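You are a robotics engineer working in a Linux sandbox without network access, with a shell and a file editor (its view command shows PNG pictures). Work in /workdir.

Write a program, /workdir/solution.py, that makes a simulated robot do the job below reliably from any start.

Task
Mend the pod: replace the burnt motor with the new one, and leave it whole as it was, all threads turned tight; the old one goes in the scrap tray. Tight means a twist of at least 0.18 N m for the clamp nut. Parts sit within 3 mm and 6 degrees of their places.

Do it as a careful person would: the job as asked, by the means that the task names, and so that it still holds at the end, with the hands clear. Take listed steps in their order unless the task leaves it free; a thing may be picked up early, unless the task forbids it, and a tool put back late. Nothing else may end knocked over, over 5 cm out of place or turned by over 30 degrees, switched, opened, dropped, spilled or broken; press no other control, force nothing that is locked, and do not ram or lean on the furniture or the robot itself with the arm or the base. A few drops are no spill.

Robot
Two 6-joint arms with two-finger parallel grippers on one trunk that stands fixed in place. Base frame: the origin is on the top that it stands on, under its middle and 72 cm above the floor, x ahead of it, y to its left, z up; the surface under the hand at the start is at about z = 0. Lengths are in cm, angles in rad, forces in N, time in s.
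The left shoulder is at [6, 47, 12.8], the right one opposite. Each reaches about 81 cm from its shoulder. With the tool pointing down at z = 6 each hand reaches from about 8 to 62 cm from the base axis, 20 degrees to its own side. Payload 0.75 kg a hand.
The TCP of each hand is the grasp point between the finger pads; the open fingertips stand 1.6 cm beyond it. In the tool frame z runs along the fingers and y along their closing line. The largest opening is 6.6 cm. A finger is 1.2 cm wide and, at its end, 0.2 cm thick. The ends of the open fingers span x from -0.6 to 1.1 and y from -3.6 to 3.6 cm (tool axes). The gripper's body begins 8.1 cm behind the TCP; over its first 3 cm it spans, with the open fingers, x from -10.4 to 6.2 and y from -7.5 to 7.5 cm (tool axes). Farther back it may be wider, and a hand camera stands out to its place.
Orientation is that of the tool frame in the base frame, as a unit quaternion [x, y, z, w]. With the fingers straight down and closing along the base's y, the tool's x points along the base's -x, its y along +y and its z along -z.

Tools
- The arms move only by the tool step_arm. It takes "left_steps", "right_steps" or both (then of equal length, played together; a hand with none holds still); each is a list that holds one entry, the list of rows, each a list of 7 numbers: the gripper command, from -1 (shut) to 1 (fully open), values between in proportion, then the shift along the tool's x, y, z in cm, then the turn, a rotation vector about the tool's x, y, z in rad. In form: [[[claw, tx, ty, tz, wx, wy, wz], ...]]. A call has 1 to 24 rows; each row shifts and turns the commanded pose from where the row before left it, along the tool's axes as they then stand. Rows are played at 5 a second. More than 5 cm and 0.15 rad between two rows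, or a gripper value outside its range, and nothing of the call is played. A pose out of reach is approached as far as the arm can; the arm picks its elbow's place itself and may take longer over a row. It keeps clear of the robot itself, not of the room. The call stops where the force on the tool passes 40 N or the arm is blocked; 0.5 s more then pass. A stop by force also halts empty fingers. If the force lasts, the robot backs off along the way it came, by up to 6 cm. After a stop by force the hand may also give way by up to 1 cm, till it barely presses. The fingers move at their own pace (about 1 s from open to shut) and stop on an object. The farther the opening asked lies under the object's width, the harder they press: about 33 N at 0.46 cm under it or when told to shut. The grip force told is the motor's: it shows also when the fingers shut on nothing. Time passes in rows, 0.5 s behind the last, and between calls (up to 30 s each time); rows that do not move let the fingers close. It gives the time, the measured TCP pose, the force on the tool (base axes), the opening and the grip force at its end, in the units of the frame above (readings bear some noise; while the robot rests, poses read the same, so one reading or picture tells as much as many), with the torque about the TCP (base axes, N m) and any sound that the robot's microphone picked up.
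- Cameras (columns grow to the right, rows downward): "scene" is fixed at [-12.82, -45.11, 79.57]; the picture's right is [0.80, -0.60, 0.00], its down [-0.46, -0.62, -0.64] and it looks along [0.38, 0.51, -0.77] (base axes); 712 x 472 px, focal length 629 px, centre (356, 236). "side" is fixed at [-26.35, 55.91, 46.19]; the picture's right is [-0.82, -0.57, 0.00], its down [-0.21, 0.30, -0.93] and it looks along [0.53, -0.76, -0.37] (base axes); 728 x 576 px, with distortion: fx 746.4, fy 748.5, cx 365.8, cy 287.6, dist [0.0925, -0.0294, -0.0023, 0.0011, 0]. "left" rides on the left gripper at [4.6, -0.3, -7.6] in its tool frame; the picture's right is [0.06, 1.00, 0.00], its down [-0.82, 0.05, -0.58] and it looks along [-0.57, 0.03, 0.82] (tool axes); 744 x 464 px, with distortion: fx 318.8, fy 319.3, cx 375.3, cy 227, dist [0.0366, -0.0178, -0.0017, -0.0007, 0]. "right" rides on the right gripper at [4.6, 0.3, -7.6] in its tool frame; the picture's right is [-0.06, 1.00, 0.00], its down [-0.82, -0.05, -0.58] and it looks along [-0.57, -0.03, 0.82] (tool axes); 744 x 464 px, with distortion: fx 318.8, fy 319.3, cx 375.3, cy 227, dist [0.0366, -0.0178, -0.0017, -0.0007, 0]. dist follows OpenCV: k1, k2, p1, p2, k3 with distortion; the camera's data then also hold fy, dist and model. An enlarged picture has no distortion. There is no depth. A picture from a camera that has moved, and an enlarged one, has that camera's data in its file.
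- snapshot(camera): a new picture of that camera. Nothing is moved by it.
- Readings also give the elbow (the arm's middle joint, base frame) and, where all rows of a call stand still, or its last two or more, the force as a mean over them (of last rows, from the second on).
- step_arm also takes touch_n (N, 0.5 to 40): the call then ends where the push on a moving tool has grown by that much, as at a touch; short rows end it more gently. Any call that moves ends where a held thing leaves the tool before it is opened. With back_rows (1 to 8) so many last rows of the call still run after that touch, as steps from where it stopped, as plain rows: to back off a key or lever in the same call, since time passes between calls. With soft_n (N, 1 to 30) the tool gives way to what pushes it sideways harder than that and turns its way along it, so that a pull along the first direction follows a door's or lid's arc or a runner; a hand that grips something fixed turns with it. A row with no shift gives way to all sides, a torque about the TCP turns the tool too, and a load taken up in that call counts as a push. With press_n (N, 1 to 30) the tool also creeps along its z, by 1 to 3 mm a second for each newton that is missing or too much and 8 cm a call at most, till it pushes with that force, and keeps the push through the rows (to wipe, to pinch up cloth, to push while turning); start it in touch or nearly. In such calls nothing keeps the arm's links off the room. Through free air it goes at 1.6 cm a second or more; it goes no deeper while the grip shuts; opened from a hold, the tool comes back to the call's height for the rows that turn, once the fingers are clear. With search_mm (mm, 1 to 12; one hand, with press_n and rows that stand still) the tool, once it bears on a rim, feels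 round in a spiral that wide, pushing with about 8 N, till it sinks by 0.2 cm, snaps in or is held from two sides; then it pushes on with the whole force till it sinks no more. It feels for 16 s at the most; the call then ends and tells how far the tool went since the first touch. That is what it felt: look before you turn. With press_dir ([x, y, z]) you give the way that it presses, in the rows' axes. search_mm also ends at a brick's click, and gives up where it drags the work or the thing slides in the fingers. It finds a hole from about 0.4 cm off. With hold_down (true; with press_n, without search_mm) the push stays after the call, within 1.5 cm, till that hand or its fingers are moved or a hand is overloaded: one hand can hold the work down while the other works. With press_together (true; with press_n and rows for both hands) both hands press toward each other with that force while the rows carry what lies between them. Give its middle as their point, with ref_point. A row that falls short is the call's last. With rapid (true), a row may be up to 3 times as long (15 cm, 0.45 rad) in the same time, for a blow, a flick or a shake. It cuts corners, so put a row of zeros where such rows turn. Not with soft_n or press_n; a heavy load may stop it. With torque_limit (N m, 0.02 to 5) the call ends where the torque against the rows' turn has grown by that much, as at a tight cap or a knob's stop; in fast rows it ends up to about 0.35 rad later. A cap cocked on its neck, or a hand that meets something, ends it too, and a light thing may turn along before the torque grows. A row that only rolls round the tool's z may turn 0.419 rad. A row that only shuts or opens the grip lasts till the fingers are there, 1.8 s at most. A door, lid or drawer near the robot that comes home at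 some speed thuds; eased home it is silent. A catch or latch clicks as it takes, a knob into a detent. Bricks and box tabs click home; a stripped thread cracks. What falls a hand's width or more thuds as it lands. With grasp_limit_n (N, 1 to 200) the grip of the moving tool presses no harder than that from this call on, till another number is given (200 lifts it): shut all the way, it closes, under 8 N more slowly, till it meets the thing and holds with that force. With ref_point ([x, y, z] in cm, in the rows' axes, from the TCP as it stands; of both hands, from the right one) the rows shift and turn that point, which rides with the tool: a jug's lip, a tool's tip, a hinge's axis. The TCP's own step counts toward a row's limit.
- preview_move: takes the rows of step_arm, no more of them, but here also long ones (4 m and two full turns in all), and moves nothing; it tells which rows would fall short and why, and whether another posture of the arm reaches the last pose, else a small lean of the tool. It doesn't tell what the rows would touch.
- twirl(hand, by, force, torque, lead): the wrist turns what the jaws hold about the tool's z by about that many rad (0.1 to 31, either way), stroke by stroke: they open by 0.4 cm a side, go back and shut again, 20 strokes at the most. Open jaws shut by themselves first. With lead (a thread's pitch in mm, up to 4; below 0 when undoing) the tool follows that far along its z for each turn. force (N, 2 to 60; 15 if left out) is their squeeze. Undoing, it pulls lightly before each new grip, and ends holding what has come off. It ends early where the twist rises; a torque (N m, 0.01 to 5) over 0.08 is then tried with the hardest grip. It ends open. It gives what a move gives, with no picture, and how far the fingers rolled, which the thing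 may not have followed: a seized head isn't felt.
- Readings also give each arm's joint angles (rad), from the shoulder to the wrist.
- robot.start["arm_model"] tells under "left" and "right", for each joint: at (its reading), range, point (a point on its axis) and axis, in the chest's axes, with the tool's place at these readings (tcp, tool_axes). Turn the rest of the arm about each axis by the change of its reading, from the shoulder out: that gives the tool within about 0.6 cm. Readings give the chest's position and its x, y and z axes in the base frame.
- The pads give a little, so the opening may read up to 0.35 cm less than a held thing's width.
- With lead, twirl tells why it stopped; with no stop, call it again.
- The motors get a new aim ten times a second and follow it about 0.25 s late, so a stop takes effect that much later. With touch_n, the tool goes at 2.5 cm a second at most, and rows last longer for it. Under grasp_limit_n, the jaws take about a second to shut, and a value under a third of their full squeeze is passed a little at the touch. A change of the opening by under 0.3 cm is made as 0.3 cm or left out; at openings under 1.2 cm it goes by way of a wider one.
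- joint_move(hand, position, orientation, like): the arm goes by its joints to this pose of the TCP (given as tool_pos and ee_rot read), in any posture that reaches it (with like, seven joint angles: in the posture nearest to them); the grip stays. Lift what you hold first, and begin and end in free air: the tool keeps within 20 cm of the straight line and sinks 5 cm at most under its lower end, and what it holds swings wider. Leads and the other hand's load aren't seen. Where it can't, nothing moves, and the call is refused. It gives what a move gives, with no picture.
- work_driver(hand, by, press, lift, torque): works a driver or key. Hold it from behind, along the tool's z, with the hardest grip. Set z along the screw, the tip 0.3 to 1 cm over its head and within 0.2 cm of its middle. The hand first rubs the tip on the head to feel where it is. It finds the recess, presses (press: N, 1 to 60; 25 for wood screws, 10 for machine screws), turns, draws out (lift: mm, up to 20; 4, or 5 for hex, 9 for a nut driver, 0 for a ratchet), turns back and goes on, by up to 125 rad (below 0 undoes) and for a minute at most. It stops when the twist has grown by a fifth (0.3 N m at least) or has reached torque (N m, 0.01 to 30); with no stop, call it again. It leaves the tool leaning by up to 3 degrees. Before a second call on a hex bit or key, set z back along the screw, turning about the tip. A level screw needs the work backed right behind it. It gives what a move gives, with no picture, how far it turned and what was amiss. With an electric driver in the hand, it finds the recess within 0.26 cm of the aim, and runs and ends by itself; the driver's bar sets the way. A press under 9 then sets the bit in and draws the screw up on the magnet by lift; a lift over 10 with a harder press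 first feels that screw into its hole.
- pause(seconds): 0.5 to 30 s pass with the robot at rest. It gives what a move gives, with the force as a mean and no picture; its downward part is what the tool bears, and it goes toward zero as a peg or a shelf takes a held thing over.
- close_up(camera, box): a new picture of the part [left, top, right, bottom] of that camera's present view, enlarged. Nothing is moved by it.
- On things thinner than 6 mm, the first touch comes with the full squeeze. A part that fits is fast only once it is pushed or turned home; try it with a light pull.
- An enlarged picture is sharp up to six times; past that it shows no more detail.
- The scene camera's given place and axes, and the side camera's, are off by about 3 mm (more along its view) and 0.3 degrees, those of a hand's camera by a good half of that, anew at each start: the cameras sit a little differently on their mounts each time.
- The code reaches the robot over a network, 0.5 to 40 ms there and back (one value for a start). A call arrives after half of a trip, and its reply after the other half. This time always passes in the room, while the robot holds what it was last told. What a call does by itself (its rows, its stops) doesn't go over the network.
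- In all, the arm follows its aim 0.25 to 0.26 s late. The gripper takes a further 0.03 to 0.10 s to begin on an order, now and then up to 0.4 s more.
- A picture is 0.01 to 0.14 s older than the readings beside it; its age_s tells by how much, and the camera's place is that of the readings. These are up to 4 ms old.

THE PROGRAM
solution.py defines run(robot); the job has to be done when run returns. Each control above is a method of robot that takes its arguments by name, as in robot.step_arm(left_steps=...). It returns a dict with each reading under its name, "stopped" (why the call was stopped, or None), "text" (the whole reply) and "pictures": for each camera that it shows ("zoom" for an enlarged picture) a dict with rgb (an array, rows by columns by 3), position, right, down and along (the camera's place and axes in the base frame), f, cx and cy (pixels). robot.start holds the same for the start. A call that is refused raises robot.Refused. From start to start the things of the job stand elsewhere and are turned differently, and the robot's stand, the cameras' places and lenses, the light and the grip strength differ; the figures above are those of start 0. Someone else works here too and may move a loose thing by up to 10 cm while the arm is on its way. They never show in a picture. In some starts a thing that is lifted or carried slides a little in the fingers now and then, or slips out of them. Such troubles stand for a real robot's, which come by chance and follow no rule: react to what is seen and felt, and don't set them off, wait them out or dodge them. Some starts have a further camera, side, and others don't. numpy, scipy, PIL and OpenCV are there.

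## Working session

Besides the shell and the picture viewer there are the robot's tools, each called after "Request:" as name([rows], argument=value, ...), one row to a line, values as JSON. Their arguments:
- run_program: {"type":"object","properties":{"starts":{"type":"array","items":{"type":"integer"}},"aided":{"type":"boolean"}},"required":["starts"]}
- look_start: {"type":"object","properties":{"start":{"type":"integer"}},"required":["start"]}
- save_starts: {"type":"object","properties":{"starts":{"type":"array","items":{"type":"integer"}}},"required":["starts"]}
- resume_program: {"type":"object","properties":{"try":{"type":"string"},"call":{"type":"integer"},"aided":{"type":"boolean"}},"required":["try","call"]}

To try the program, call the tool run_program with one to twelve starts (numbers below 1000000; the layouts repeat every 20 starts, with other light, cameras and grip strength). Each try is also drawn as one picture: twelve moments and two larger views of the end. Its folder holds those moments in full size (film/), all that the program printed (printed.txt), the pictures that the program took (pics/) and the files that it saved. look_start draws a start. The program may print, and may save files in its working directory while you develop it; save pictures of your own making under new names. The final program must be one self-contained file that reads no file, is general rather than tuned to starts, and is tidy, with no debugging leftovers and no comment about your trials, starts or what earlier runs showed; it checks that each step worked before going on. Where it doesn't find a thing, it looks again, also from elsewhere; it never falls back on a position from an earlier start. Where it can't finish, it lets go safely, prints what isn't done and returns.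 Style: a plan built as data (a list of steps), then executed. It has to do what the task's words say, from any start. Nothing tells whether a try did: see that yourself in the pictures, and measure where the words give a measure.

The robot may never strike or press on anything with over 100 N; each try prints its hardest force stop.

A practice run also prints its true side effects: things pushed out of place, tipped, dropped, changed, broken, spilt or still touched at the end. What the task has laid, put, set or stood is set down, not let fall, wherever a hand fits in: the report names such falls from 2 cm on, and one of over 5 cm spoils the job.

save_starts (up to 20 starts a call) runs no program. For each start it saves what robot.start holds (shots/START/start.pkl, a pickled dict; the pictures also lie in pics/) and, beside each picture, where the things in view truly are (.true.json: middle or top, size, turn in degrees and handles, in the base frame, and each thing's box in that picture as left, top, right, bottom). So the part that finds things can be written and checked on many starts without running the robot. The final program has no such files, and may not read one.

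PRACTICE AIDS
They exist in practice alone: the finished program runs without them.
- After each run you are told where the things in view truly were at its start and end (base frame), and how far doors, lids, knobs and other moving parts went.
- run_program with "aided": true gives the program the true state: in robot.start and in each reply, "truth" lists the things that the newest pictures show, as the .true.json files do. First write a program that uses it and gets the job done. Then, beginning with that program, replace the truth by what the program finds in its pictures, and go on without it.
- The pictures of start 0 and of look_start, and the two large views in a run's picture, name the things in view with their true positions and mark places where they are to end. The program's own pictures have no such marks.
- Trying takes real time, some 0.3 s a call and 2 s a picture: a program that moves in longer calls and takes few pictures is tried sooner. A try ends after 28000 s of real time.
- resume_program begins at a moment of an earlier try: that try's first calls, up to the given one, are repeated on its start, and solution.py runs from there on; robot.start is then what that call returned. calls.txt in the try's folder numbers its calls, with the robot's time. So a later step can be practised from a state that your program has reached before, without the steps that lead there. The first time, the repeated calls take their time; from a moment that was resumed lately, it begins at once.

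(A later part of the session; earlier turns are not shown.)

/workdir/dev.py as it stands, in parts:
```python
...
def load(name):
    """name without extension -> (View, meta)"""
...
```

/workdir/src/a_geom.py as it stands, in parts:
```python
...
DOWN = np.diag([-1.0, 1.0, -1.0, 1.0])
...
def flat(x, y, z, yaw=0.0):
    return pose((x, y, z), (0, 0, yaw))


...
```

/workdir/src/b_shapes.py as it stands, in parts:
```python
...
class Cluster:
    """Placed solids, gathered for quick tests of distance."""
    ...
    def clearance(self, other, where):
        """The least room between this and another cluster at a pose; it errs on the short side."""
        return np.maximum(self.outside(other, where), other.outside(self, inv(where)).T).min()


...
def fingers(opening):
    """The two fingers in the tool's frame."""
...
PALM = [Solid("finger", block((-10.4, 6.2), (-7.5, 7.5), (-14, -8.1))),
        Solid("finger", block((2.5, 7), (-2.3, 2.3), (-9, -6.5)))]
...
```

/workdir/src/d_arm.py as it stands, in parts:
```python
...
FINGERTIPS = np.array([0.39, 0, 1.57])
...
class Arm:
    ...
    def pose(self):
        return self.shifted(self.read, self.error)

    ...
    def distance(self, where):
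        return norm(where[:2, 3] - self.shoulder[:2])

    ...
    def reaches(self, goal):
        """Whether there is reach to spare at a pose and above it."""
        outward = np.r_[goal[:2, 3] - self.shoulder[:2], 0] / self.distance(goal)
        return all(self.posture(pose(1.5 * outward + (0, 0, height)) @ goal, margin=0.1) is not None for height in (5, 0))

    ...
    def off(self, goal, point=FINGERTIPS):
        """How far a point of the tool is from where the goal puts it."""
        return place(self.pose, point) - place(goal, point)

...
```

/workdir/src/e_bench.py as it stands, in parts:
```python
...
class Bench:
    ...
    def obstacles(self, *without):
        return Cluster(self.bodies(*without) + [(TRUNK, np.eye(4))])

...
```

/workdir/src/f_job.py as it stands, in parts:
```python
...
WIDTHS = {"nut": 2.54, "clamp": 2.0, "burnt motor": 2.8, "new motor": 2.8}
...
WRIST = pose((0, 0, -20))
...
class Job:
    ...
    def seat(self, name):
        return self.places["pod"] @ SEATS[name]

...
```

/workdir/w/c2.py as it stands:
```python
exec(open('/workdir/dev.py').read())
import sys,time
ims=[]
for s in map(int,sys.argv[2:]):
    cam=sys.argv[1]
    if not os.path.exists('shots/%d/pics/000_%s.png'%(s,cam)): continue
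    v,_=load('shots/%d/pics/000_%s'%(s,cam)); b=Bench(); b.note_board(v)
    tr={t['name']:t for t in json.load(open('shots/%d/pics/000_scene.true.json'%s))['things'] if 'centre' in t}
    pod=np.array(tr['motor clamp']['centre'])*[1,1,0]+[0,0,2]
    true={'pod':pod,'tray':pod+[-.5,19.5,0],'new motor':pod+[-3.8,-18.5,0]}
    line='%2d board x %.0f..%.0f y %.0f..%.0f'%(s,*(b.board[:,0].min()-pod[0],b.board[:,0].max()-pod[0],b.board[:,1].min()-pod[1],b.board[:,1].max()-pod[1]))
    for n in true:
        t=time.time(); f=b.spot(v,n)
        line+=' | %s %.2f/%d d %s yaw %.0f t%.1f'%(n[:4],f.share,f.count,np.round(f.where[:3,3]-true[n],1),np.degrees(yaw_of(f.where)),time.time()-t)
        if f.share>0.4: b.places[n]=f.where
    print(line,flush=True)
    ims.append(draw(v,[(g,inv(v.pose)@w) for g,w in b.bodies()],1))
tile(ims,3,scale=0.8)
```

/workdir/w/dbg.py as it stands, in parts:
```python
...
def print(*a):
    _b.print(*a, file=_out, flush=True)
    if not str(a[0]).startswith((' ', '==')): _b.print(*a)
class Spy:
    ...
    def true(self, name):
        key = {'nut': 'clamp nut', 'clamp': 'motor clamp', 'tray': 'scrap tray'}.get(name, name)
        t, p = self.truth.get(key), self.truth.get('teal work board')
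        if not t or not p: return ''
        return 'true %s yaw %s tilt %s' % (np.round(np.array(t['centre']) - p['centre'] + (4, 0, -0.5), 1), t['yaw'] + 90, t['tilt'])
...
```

```bash
cd /workdir && cat > w/off.py <<'E'
# offline harness: a Job without a robot
import glob, pickle, json, os, time
for _f in sorted(glob.glob('/workdir/src/[a-f]_*.py')):
    exec(compile(open(_f).read(), _f, 'exec'))
np.set_printoptions(precision=2, suppress=True, linewidth=200)
class Fake:
    def __init__(self, s): self.start = pickle.load(open('/workdir/shots/%d/start.pkl' % s, 'rb'))
def job_at(s):
    job = Job(Fake(s))
    tr = {t['name']: t for t in json.load(open('/workdir/shots/%d/pics/000_scene.true.json' % s))['things'] if 'centre' in t}
    pod = flat(*tr['motor clamp']['centre'][:2], 2)
    job.places.update({'pod': pod, 'tray': pod @ flat(-.5, 19.5, 0), 'new motor': pod @ flat(-3.8, -18.5, 0, np.pi / 2)})
    for p in ('nut', 'clamp', 'burnt motor'): job.places[p] = job.seat(p)
    job.bench.board = (pod[:2, 3] + [(-12.5, -31), (20.5, -31), (20.5, 31), (-12.5, 31)]).astype(np.float32)
    return job
LAYOUTS = [0, 1, 2, 5, 6, 11, 14, 16, 17]
E
cat > w/o1.py <<'E'
exec(open('/workdir/w/off.py').read())
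for s in (17,1,6):
    job=job_at(s); del job.places['nut'], job.places['clamp']
    name='burnt motor'; a=job.places[name]; b=flat(*job.places['tray'][:2,3],2.4)
    things, hand = job.bench.obstacles(name), Cluster([(fingers(WIDTHS[name] + 0.8) + PALM, np.eye(4))])
    print(s, job.places['pod'][:2,3], job.arms[0].shoulder, job.arms[0].limits.T)
    for spin in (90,-90):
      for lean in range(-30,31,10):
        line=''
        for along in (-1.35,-1,-.6):
            g=flat(0, along, 1.1, np.radians(spin)) @ pose(turn=(0, np.radians(lean), 0)) @ DOWN @ pose((0, 0, 0.5) - FINGERTIPS)
            line+=' | %5.2f %5.2f '%tuple(things.clearance(hand,e@g) for e in (a,b))+' '.join('%s %.0f %d%d'%(arm.side[0],arm.distance(a@g@WRIST),arm.reaches(a@g),arm.reaches(b@g)) for arm in job.arms)
        print(spin,lean,line)
E
python3 w/o1.py
```

```text
17 [33.7 -1. ] [ 6.01 46.99 12.79] [[-3.05 -1.82  0.03 -3.05 -1.83 -3.05]
 [ 3.05  1.22  3.11  3.05  2.2   3.05]]
90 -30  |  0.28  0.42 l 66 01 r 44 10 |  0.30  0.42 l 66 01 r 44 10 | -0.10  0.42 l 66 01 r 44 10
90 -20  |  0.32  0.46 l 63 01 r 46 10 |  0.35  0.46 l 63 01 r 47 10 | -0.05  0.46 l 62 01 r 47 10
90 -10  |  0.33  0.52 l 60 01 r 49 10 |  0.17  0.52 l 60 01 r 50 10 | -0.23  0.52 l 59 01 r 50 10
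90 0  |  0.14  0.60 l 57 01 r 52 10 | -0.19  0.60 l 56 01 r 53 10 | -0.57  0.60 l 56 11 r 53 10
90 10  | -0.36  0.52 l 54 11 r 56 10 | -0.66  0.52 l 53 11 r 56 10 | -0.84  0.52 l 53 11 r 56 10
90 20  | -0.86  0.46 l 51 11 r 59 00 | -0.94  0.46 l 50 11 r 59 00 | -0.88  0.46 l 50 11 r 59 00
90 30  | -1.05  0.42 l 48 11 r 62 00 | -0.98  0.42 l 48 11 r 62 00 | -0.89  0.42 l 47 11 r 62 00
-90 -30  | -0.85  0.42 l 48 11 r 61 00 | -0.98  0.42 l 48 11 r 61 00 | -0.89  0.42 l 48 11 r 62 00
-90 -20  | -0.35  0.46 l 51 11 r 58 00 | -0.65  0.46 l 51 11 r 58 00 | -0.88  0.46 l 51 11 r 59 00
-90 -10  |  0.00  0.52 l 54 11 r 55 10 | -0.19  0.52 l 54 11 r 55 10 | -0.56  0.52 l 54 11 r 55 10
-90 0  |  0.28  0.60 l 57 01 r 52 10 |  0.20  0.60 l 57 01 r 52 10 | -0.19  0.60 l 57 01 r 52 10
-90 10  |  0.27  0.52 l 61 01 r 49 10 |  0.39  0.52 l 60 01 r 49 10 | -0.01  0.52 l 60 01 r 49 10
-90 20  |  0.24 -0.04 l 64 01 r 46 10 |  0.34  0.05 l 64 01 r 46 10 | -0.06  0.16 l 63 01 r 46 10
-90 30  |  0.18 -1.60 l 67 01 r 43 10 |  0.40 -1.60 l 67 01 r 43 10 |  0.25 -1.60 l 66 01 r 44 10
1 [33.7 -6. ] [ 5.98 46.99 12.8 ] [[-3.05 -1.82  0.03 -3.05 -1.83 -3.05]
 [ 3.05  1.22  3.11  3.05  2.2   3.05]]
90 -30  |  0.28  0.42 l 71 01 r 40 11 |  0.30  0.42 l 70 01 r 40 11 | -0.10  0.42 l 70 01 r 41 11
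90 -20  |  0.32  0.46 l 68 01 r 43 10 |  0.35  0.46 l 67 01 r 43 10 | -0.05  0.46 l 67 01 r 43 10
90 -10  |  0.33  0.52 l 64 01 r 45 10 |  0.17  0.52 l 64 01 r 46 10 | -0.23  0.52 l 64 01 r 46 10
90 0  |  0.14  0.60 l 61 01 r 48 10 | -0.19  0.60 l 61 01 r 49 10 | -0.57  0.60 l 61 01 r 49 10
90 10  | -0.36  0.52 l 58 01 r 51 10 | -0.66  0.52 l 58 01 r 52 10 | -0.84  0.52 l 57 01 r 52 10
90 20  | -0.86  0.46 l 55 11 r 54 10 | -0.94  0.46 l 55 11 r 55 10 | -0.88  0.46 l 54 11 r 55 10
90 30  | -1.05  0.42 l 52 11 r 57 00 | -0.98  0.42 l 52 11 r 57 00 | -0.89  0.42 l 51 11 r 58 00
-90 -30  | -0.85  0.42 l 53 11 r 57 00 | -0.98  0.42 l 52 11 r 57 00 | -0.89  0.42 l 52 11 r 57 00
-90 -20  | -0.35  0.46 l 56 11 r 54 10 | -0.65  0.46 l 55 11 r 54 10 | -0.88  0.46 l 55 11 r 54 10
-90 -10  |  0.00  0.52 l 59 01 r 51 10 | -0.19  0.52 l 58 01 r 51 10 | -0.56  0.52 l 58 01 r 51 10
-90 0  |  0.28  0.60 l 62 01 r 48 10 |  0.20  0.60 l 62 01 r 48 10 | -0.19  0.60 l 61 01 r 48 10
-90 10  |  0.27  0.52 l 65 01 r 45 10 |  0.39  0.52 l 65 01 r 45 10 | -0.01  0.52 l 64 01 r 45 10
-90 20  |  0.24 -0.04 l 68 01 r 42 10 |  0.34  0.05 l 68 01 r 42 10 | -0.06  0.16 l 68 01 r 43 10
-90 30  |  0.18 -1.60 l 71 01 r 40 11 |  0.40 -1.60 l 71 01 r 40 11 |  0.25 -1.60 l 71 01 r 40 11
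6 [28.7  9. ] [ 6.   47.01 12.79] [[-3.05 -1.82  0.03 -3.05 -1.83 -3.05]
 [ 3.05  1.22  3.11  3.05  2.2   3.05]]
90 -30  |  0.28  0.42 l 55 11 r 49 10 |  0.30  0.42 l 55 11 r 50 10 | -0.10  0.42 l 54 11 r 50 10
90 -20  |  0.32  0.46 l 52 11 r 52 10 |  0.35  0.46 l 52 11 r 53 10 | -0.05  0.46 l 51 11 r 53 10
90 -10  |  0.33  0.52 l 49 11 r 56 10 |  0.17  0.52 l 49 11 r 56 10 | -0.23  0.52 l 48 11 r 56 10
90 0  |  0.14  0.60 l 46 11 r 59 00 | -0.19  0.60 l 45 11 r 59 00 | -0.57  0.60 l 45 11 r 60 00
90 10  | -0.36  0.52 l 42 11 r 62 00 | -0.66  0.52 l 42 11 r 63 00 | -0.84  0.52 l 42 11 r 63 00
90 20  | -0.86  0.46 l 40 11 r 66 00 | -0.94  0.46 l 39 11 r 66 00 | -0.88  0.46 l 39 11 r 66 00
90 30  | -1.05  0.42 l 37 11 r 69 00 | -0.98  0.42 l 37 11 r 69 00 | -0.89  0.42 l 36 11 r 69 00
-90 -30  | -0.85  0.42 l 37 11 r 68 00 | -0.98  0.42 l 37 11 r 68 00 | -0.89  0.42 l 37 11 r 69 00
-90 -20  | -0.35  0.46 l 40 11 r 65 00 | -0.65  0.46 l 40 11 r 65 00 | -0.88  0.46 l 40 11 r 66 00
-90 -10  |  0.00  0.52 l 43 11 r 62 00 | -0.19  0.52 l 43 11 r 62 00 | -0.56  0.52 l 43 11 r 62 00
-90 0  |  0.28  0.60 l 46 11 r 58 00 |  0.20  0.60 l 46 11 r 59 00 | -0.19  0.60 l 46 11 r 59 00
-90 10  |  0.27  0.52 l 50 11 r 55 10 |  0.39  0.52 l 49 11 r 55 10 | -0.01  0.52 l 49 11 r 56 10
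-90 20  |  0.24 -0.04 l 53 11 r 52 10 |  0.34  0.05 l 52 11 r 52 10 | -0.06  0.16 l 52 11 r 52 10
-90 30  |  0.18 -1.60 l 56 11 r 49 10 |  0.40 -1.60 l 55 11 r 49 10 |  0.25 -1.60 l 55 11 r 49 10
```

```bash
cd /workdir && python3 w/c2.py scene $(seq 0 19) | cut -c1-230
```

```text
 0 board x -12..20 y -31..30 | pod 0.82/210 d [-0.3 -0.2 -0. ] yaw 0 t1.3 | tray 1.00/73 d [-0.3 -0.2 -0.1] yaw 0 t0.4 | new  0.88/52 d [-0.2 -0.2  0. ] yaw 89 t1.0
 1 board x -12..20 y -30..31 | pod 0.92/249 d [-0.   0.6 -0. ] yaw -0 t1.1 | tray 0.89/88 d [-0.   0.7 -0. ] yaw -180 t0.4 | new  0.30/11 d [ 1.8 13.6  0. ] yaw -57 t0.5
 2 board x -12..20 y -29..31 | pod 0.84/124 d [ 0.2  0.6 -0. ] yaw -0 t1.0 | tray 0.88/91 d [ 0.2  0.5 -0. ] yaw 179 t0.4 | new  0.00/0 d [-48.6  85.6  99.7] yaw -145 t0.0
 3 board x -12..20 y -29..30 | pod 0.84/216 d [ 0.1  0.  -0.1] yaw -0 t1.3 | tray 0.95/105 d [ 0.1 -0.2 -0.1] yaw -1 t0.4 | new  0.73/44 d [0.1 0.1 0. ] yaw 91 t1.1
 4 board x -13..19 y -29..32 | pod 0.86/270 d [-0.7  0.9  0.4] yaw -0 t1.2 | tray 0.97/114 d [-0.4  1.2 -0. ] yaw 179 t0.4 | new  0.76/44 d [-0.6  1.   0. ] yaw 90 t0.9
 5 board x -12..20 y -31..30 | pod 0.86/217 d [ 0.5 -0.6  0. ] yaw -0 t1.2 | tray 1.00/81 d [ 0.6 -0.7  0. ] yaw 178 t0.4 | new  0.89/58 d [ 0.5 -0.6  0. ] yaw 90 t0.7
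 6 board x -12..20 y -31..30 | pod 0.89/169 d [ 0.2 -0.4  0.2] yaw -0 t0.9 | tray 1.00/47 d [ 0.6 -0.1 -0. ] yaw -0 t0.3 | new  0.64/14 d [ 0.5 11.9 -0. ] yaw 35 t0.5
 7 board x -12..20 y -30..31 | pod 0.86/236 d [-0.3  0.1  0.2] yaw -0 t1.2 | tray 0.99/72 d [-0.1  0.5 -0. ] yaw 0 t0.4 | new  0.88/56 d [-0.2  0.1  0. ] yaw 89 t0.7
 8 board x -11..21 y -30..32 | pod 0.87/236 d [0.6 0.8 0.5] yaw 1 t1.2 | tray 0.97/68 d [ 0.9  1.7 -0.1] yaw 3 t0.4 | new  0.80/49 d [0.9 0.8 0. ] yaw 90 t0.9
 9 board x -11..21 y -31..30 | pod 0.85/215 d [ 0.8 -0.1  0. ] yaw 0 t1.6 | tray 0.77/132 d [ 0.7 -0.1  0.1] yaw -180 t0.4 | new  0.95/41 d [ 1.  -0.2  0. ] yaw 92 t0.8
10 board x -12..20 y -30..31 | pod 0.86/240 d [0.2 0.5 0.1] yaw 0 t1.2 | tray 0.89/92 d [0.2 0.5 0. ] yaw 178 t0.4 | new  0.95/58 d [0.3 0.5 0. ] yaw 89 t0.7
11 board x -11..21 y -30..31 | pod 0.87/194 d [0.8 0.3 0. ] yaw -0 t1.0 | tray 0.81/66 d [ 0.9  0.6 -0. ] yaw 180 t0.3 | new  0.31/10 d [ 2.6 12.5 -0. ] yaw -78 t0.5
12 board x -12..20 y -30..31 | pod 0.86/245 d [ 0.3  0.5 -0.1] yaw -0 t1.2 | tray 0.81/81 d [ 0.4  0.7 -0. ] yaw -0 t0.4 | new  0.65/39 d [0.3 0.4 0. ] yaw 90 t0.9
13 board x -11..21 y -31..30 | pod 0.93/262 d [ 0.5 -0.4  0.3] yaw -0 t1.2 | tray 0.91/160 d [ 0.5 -0.2  0.4] yaw -0 t0.4 | new  0.87/33 d [ 0.6 -0.7  0. ] yaw 88 t0.7
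14 board x -12..20 y -31..30 | pod 0.86/264 d [ 0.1 -0.6 -0. ] yaw -0 t1.3 | tray 0.80/81 d [ 0.2 -0.5 -0. ] yaw -0 t0.4 | new  0.40/17 d [ 2.7 15.2  0. ] yaw -179 t0.5
15 board x -12..20 y -30..31 | pod 0.91/258 d [-0.2  0.4  0. ] yaw -0 t1.1 | tray 0.99/129 d [ 0.   0.7 -0.1] yaw -0 t0.4 | new  0.35/7 d [ 5.7 24.7  0. ] yaw 48 t0.5
16 board x -13..19 y -31..30 | pod 0.87/193 d [-1.  -0.3  0. ] yaw -0 t1.0 | tray 0.72/73 d [-0.8 -0.5 -0.1] yaw -0 t0.4 | new  0.00/0 d [-39.2  74.9 111.7] yaw -147 t0.0
17 board x -12..20 y -30..30 | pod 0.77/210 d [0.1 0.  0.1] yaw 0 t1.3 | tray 0.99/68 d [-0.1  0.4 -0.1] yaw 0 t0.4 | new  0.39/15 d [ 7.1 15.7  0. ] yaw -149 t0.6
18 board x -12..20 y -29..31 | pod 0.88/237 d [ 0.2  0.5 -0.2] yaw 0 t1.3 | tray 0.55/98 d [ 0.1  0.4 -0.1] yaw -180 t0.5 | new  0.33/16 d [ 0.6 42.2 -0. ] yaw 128 t0.6
19 board x -12..20 y -31..30 | pod 0.86/121 d [ 0.1 -0.6 -0. ] yaw -0 t1.0 | tray 0.82/81 d [-0.1 -0.7 -0.1] yaw -1 t0.4 | new  0.48/14 d [ 1.  11.9  0. ] yaw 48 t0.4
```

```bash
cd /workdir && python3 w/c2.py scene 1 2 6 11 14 15 16 17 19 >/dev/null; python3 - <<'E'
import json,glob
for s in range(20):
    out=[]
    for cam in ('scene','side','left','right'):
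        try: t=json.load(open('/workdir/shots/%d/pics/000_%s.true.json'%(s,cam)))['things']
        except FileNotFoundError: continue
        out.append((cam,any(x['name']=='new motor' for x in t)))
    print(s,out)
E
```

```text
0 [('scene', True), ('side', True), ('left', True), ('right', True)]
1 [('scene', True), ('side', True), ('left', True), ('right', True)]
2 [('scene', True), ('side', True), ('left', True), ('right', True)]
3 [('scene', True), ('side', True), ('left', True), ('right', True)]
4 [('scene', True), ('side', True), ('left', True), ('right', True)]
5 [('scene', True), ('side', True), ('left', True), ('right', True)]
6 [('scene', True), ('side', True), ('left', True), ('right', True)]
7 [('scene', True), ('side', True), ('left', True), ('right', True)]
8 [('scene', True), ('side', True), ('left', True), ('right', True)]
9 [('scene', True), ('side', True), ('left', True), ('right', True)]
10 [('scene', True), ('side', True), ('left', True), ('right', True)]
11 [('scene', True), ('side', True), ('left', True), ('right', True)]
12 [('scene', True), ('side', True), ('left', True), ('right', True)]
13 [('scene', True), ('side', True), ('left', True), ('right', True)]
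14 [('scene', True), ('side', True), ('left', True), ('right', True)]
15 [('scene', True), ('side', True), ('left', True), ('right', True)]
16 [('scene', True), ('side', True), ('left', True), ('right', True)]
17 [('scene', True), ('side', True), ('left', True), ('right', True)]
18 [('scene', True), ('side', True), ('left', True), ('right', True)]
19 [('scene', True), ('side', True), ('left', True), ('right', True)]
```

View /workdir/w/t.png

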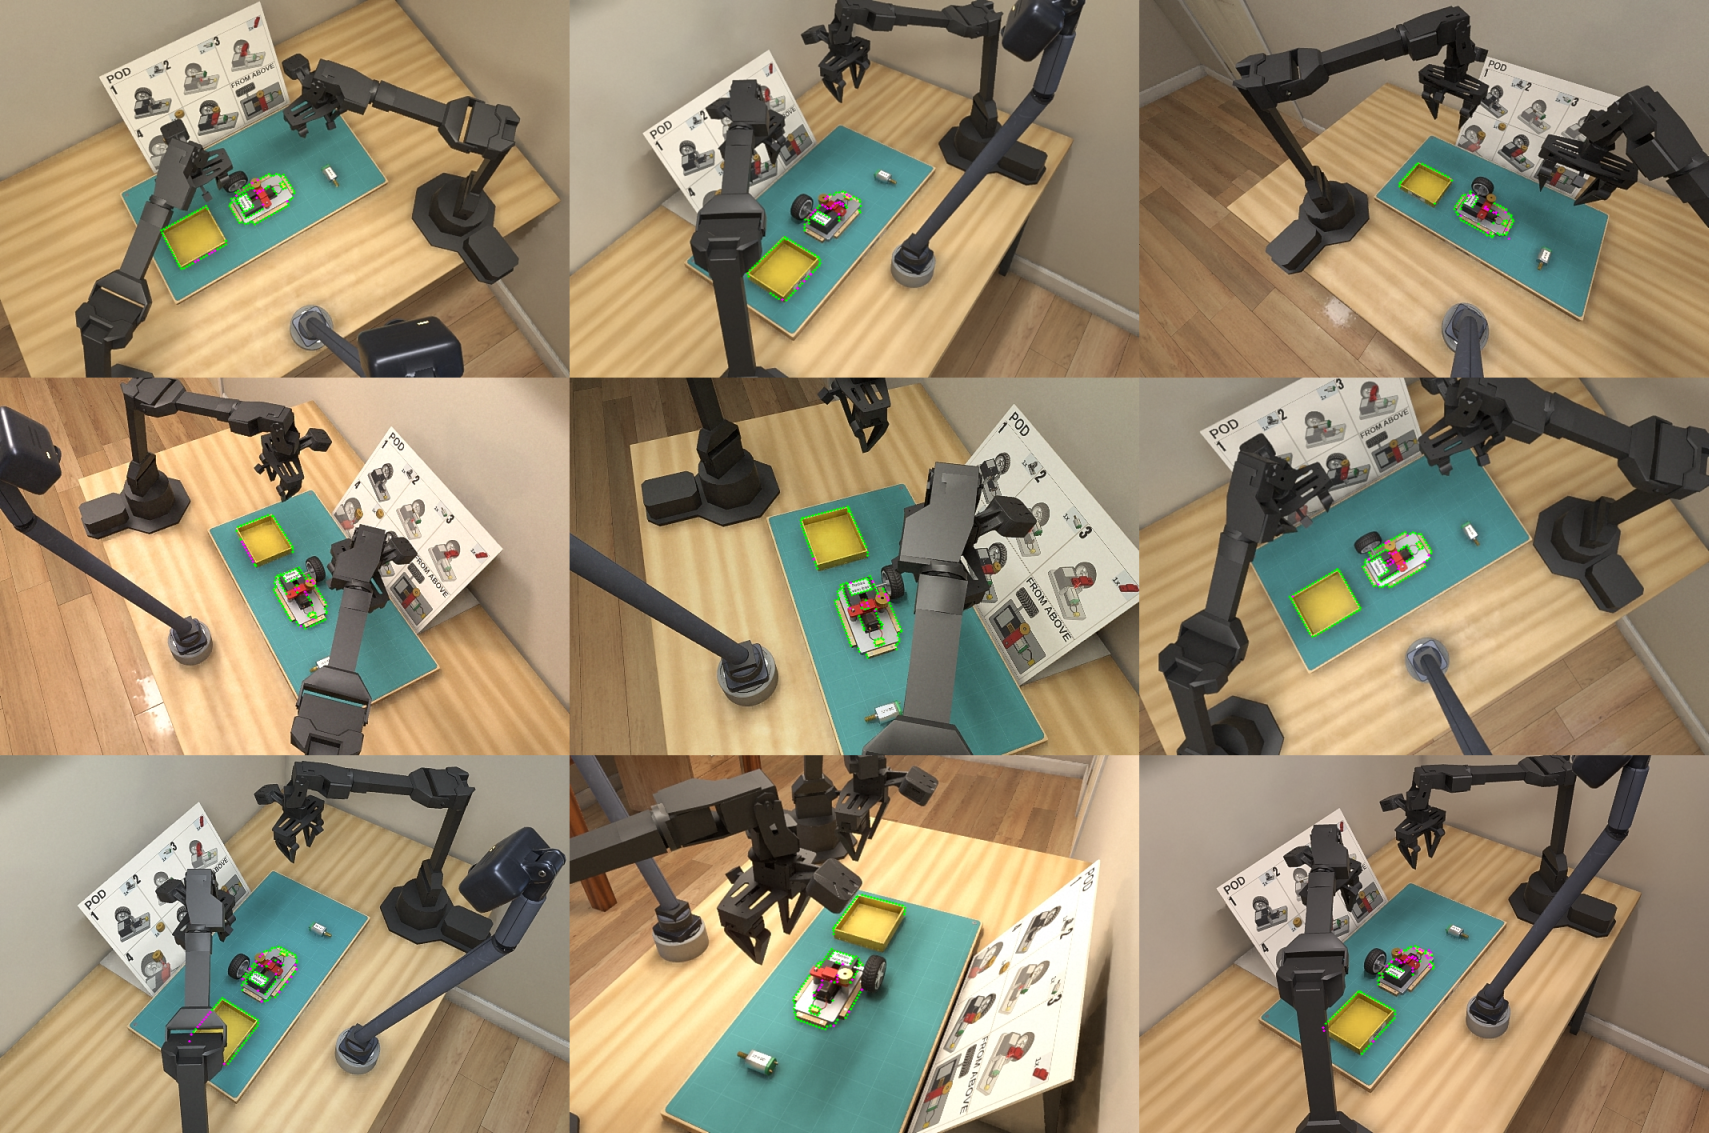

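```bash
cd /workdir && grep -h close_up runs/023_start3/calls.log; python3 - <<'E'
import pickle,cv2
for n in (297,298,299):
    d=pickle.load(open('/workdir/runs/023_start3/p%04d.pkl'%n,'rb')); print(n,d['cam'],d['pic'],cv2.imread('/workdir/runs/023_start3/p%04d.png'%n).shape)
E
grep -l close_up runs/*/calls.log; ls runs/023_start1 | grep -v '^p0'; cat runs/023_start1/report* 2>/dev/null | head -40
```

```text
299 close_up {'camera': 'scene', 'box': [413, 307, 593, 427]}
297 scene {'position': array([ -7.17, -42.22,  80.88]), 'right': array([ 0.8878, -0.4602,  0.    ]), 'down': array([-0.3601, -0.6946, -0.6228]), 'along': array([ 0.2866,  0.5529, -0.7824]), 'f': 622.6, 'cx': 356.0, 'cy': 236.0, 'age_s': 0.112} (472, 712, 3)
298 side {'position': array([-24.42,  61.65,  47.84]), 'right': array([-0.7922, -0.6102,  0.    ]), 'down': array([-0.2373,  0.308 , -0.9213]), 'along': array([ 0.5622, -0.7299, -0.3888]), 'f': 752.5, 'cx': 365.8, 'cy': 287.6, 'fy': 754.6, 'dist': array([ 0.0925, -0.0294, -0.0023,  0.0011,  0.    ]), 'model': 'radial', 'age_s': 0.097} (576, 728, 3)
299 scene {'position': array([ -7.17, -42.22,  80.88]), 'right': array([ 0.8878, -0.4602,  0.    ]), 'down': array([-0.3601, -0.6946, -0.6228]), 'along': array([ 0.2866,  0.5529, -0.7824]), 'f': 2448.9, 'cx': -222.2, 'cy': -279.3, 'age_s': 0.111} (472, 712, 3)
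runs/005_start0/calls.log
runs/008_start0/calls.log
runs/009_start0/calls.log
runs/010_start0/calls.log
runs/011_start0/calls.log
runs/012_start0/calls.log
runs/013_start0/calls.log
runs/021_start0/calls.log
runs/021_start2/calls.log
runs/022_start0/calls.log
runs/023_start14/calls.log
runs/023_start3/calls.log
runs/023_start5/calls.log
calls.log
calls.txt
film
film.png
pics
printed.txt
solution.py
state0.pkl
state1.pkl
state2.pkl
state3.pkl
state4.pkl
state5.pkl
state6.pkl
state7.pkl
state8.pkl
state9.pkl
```

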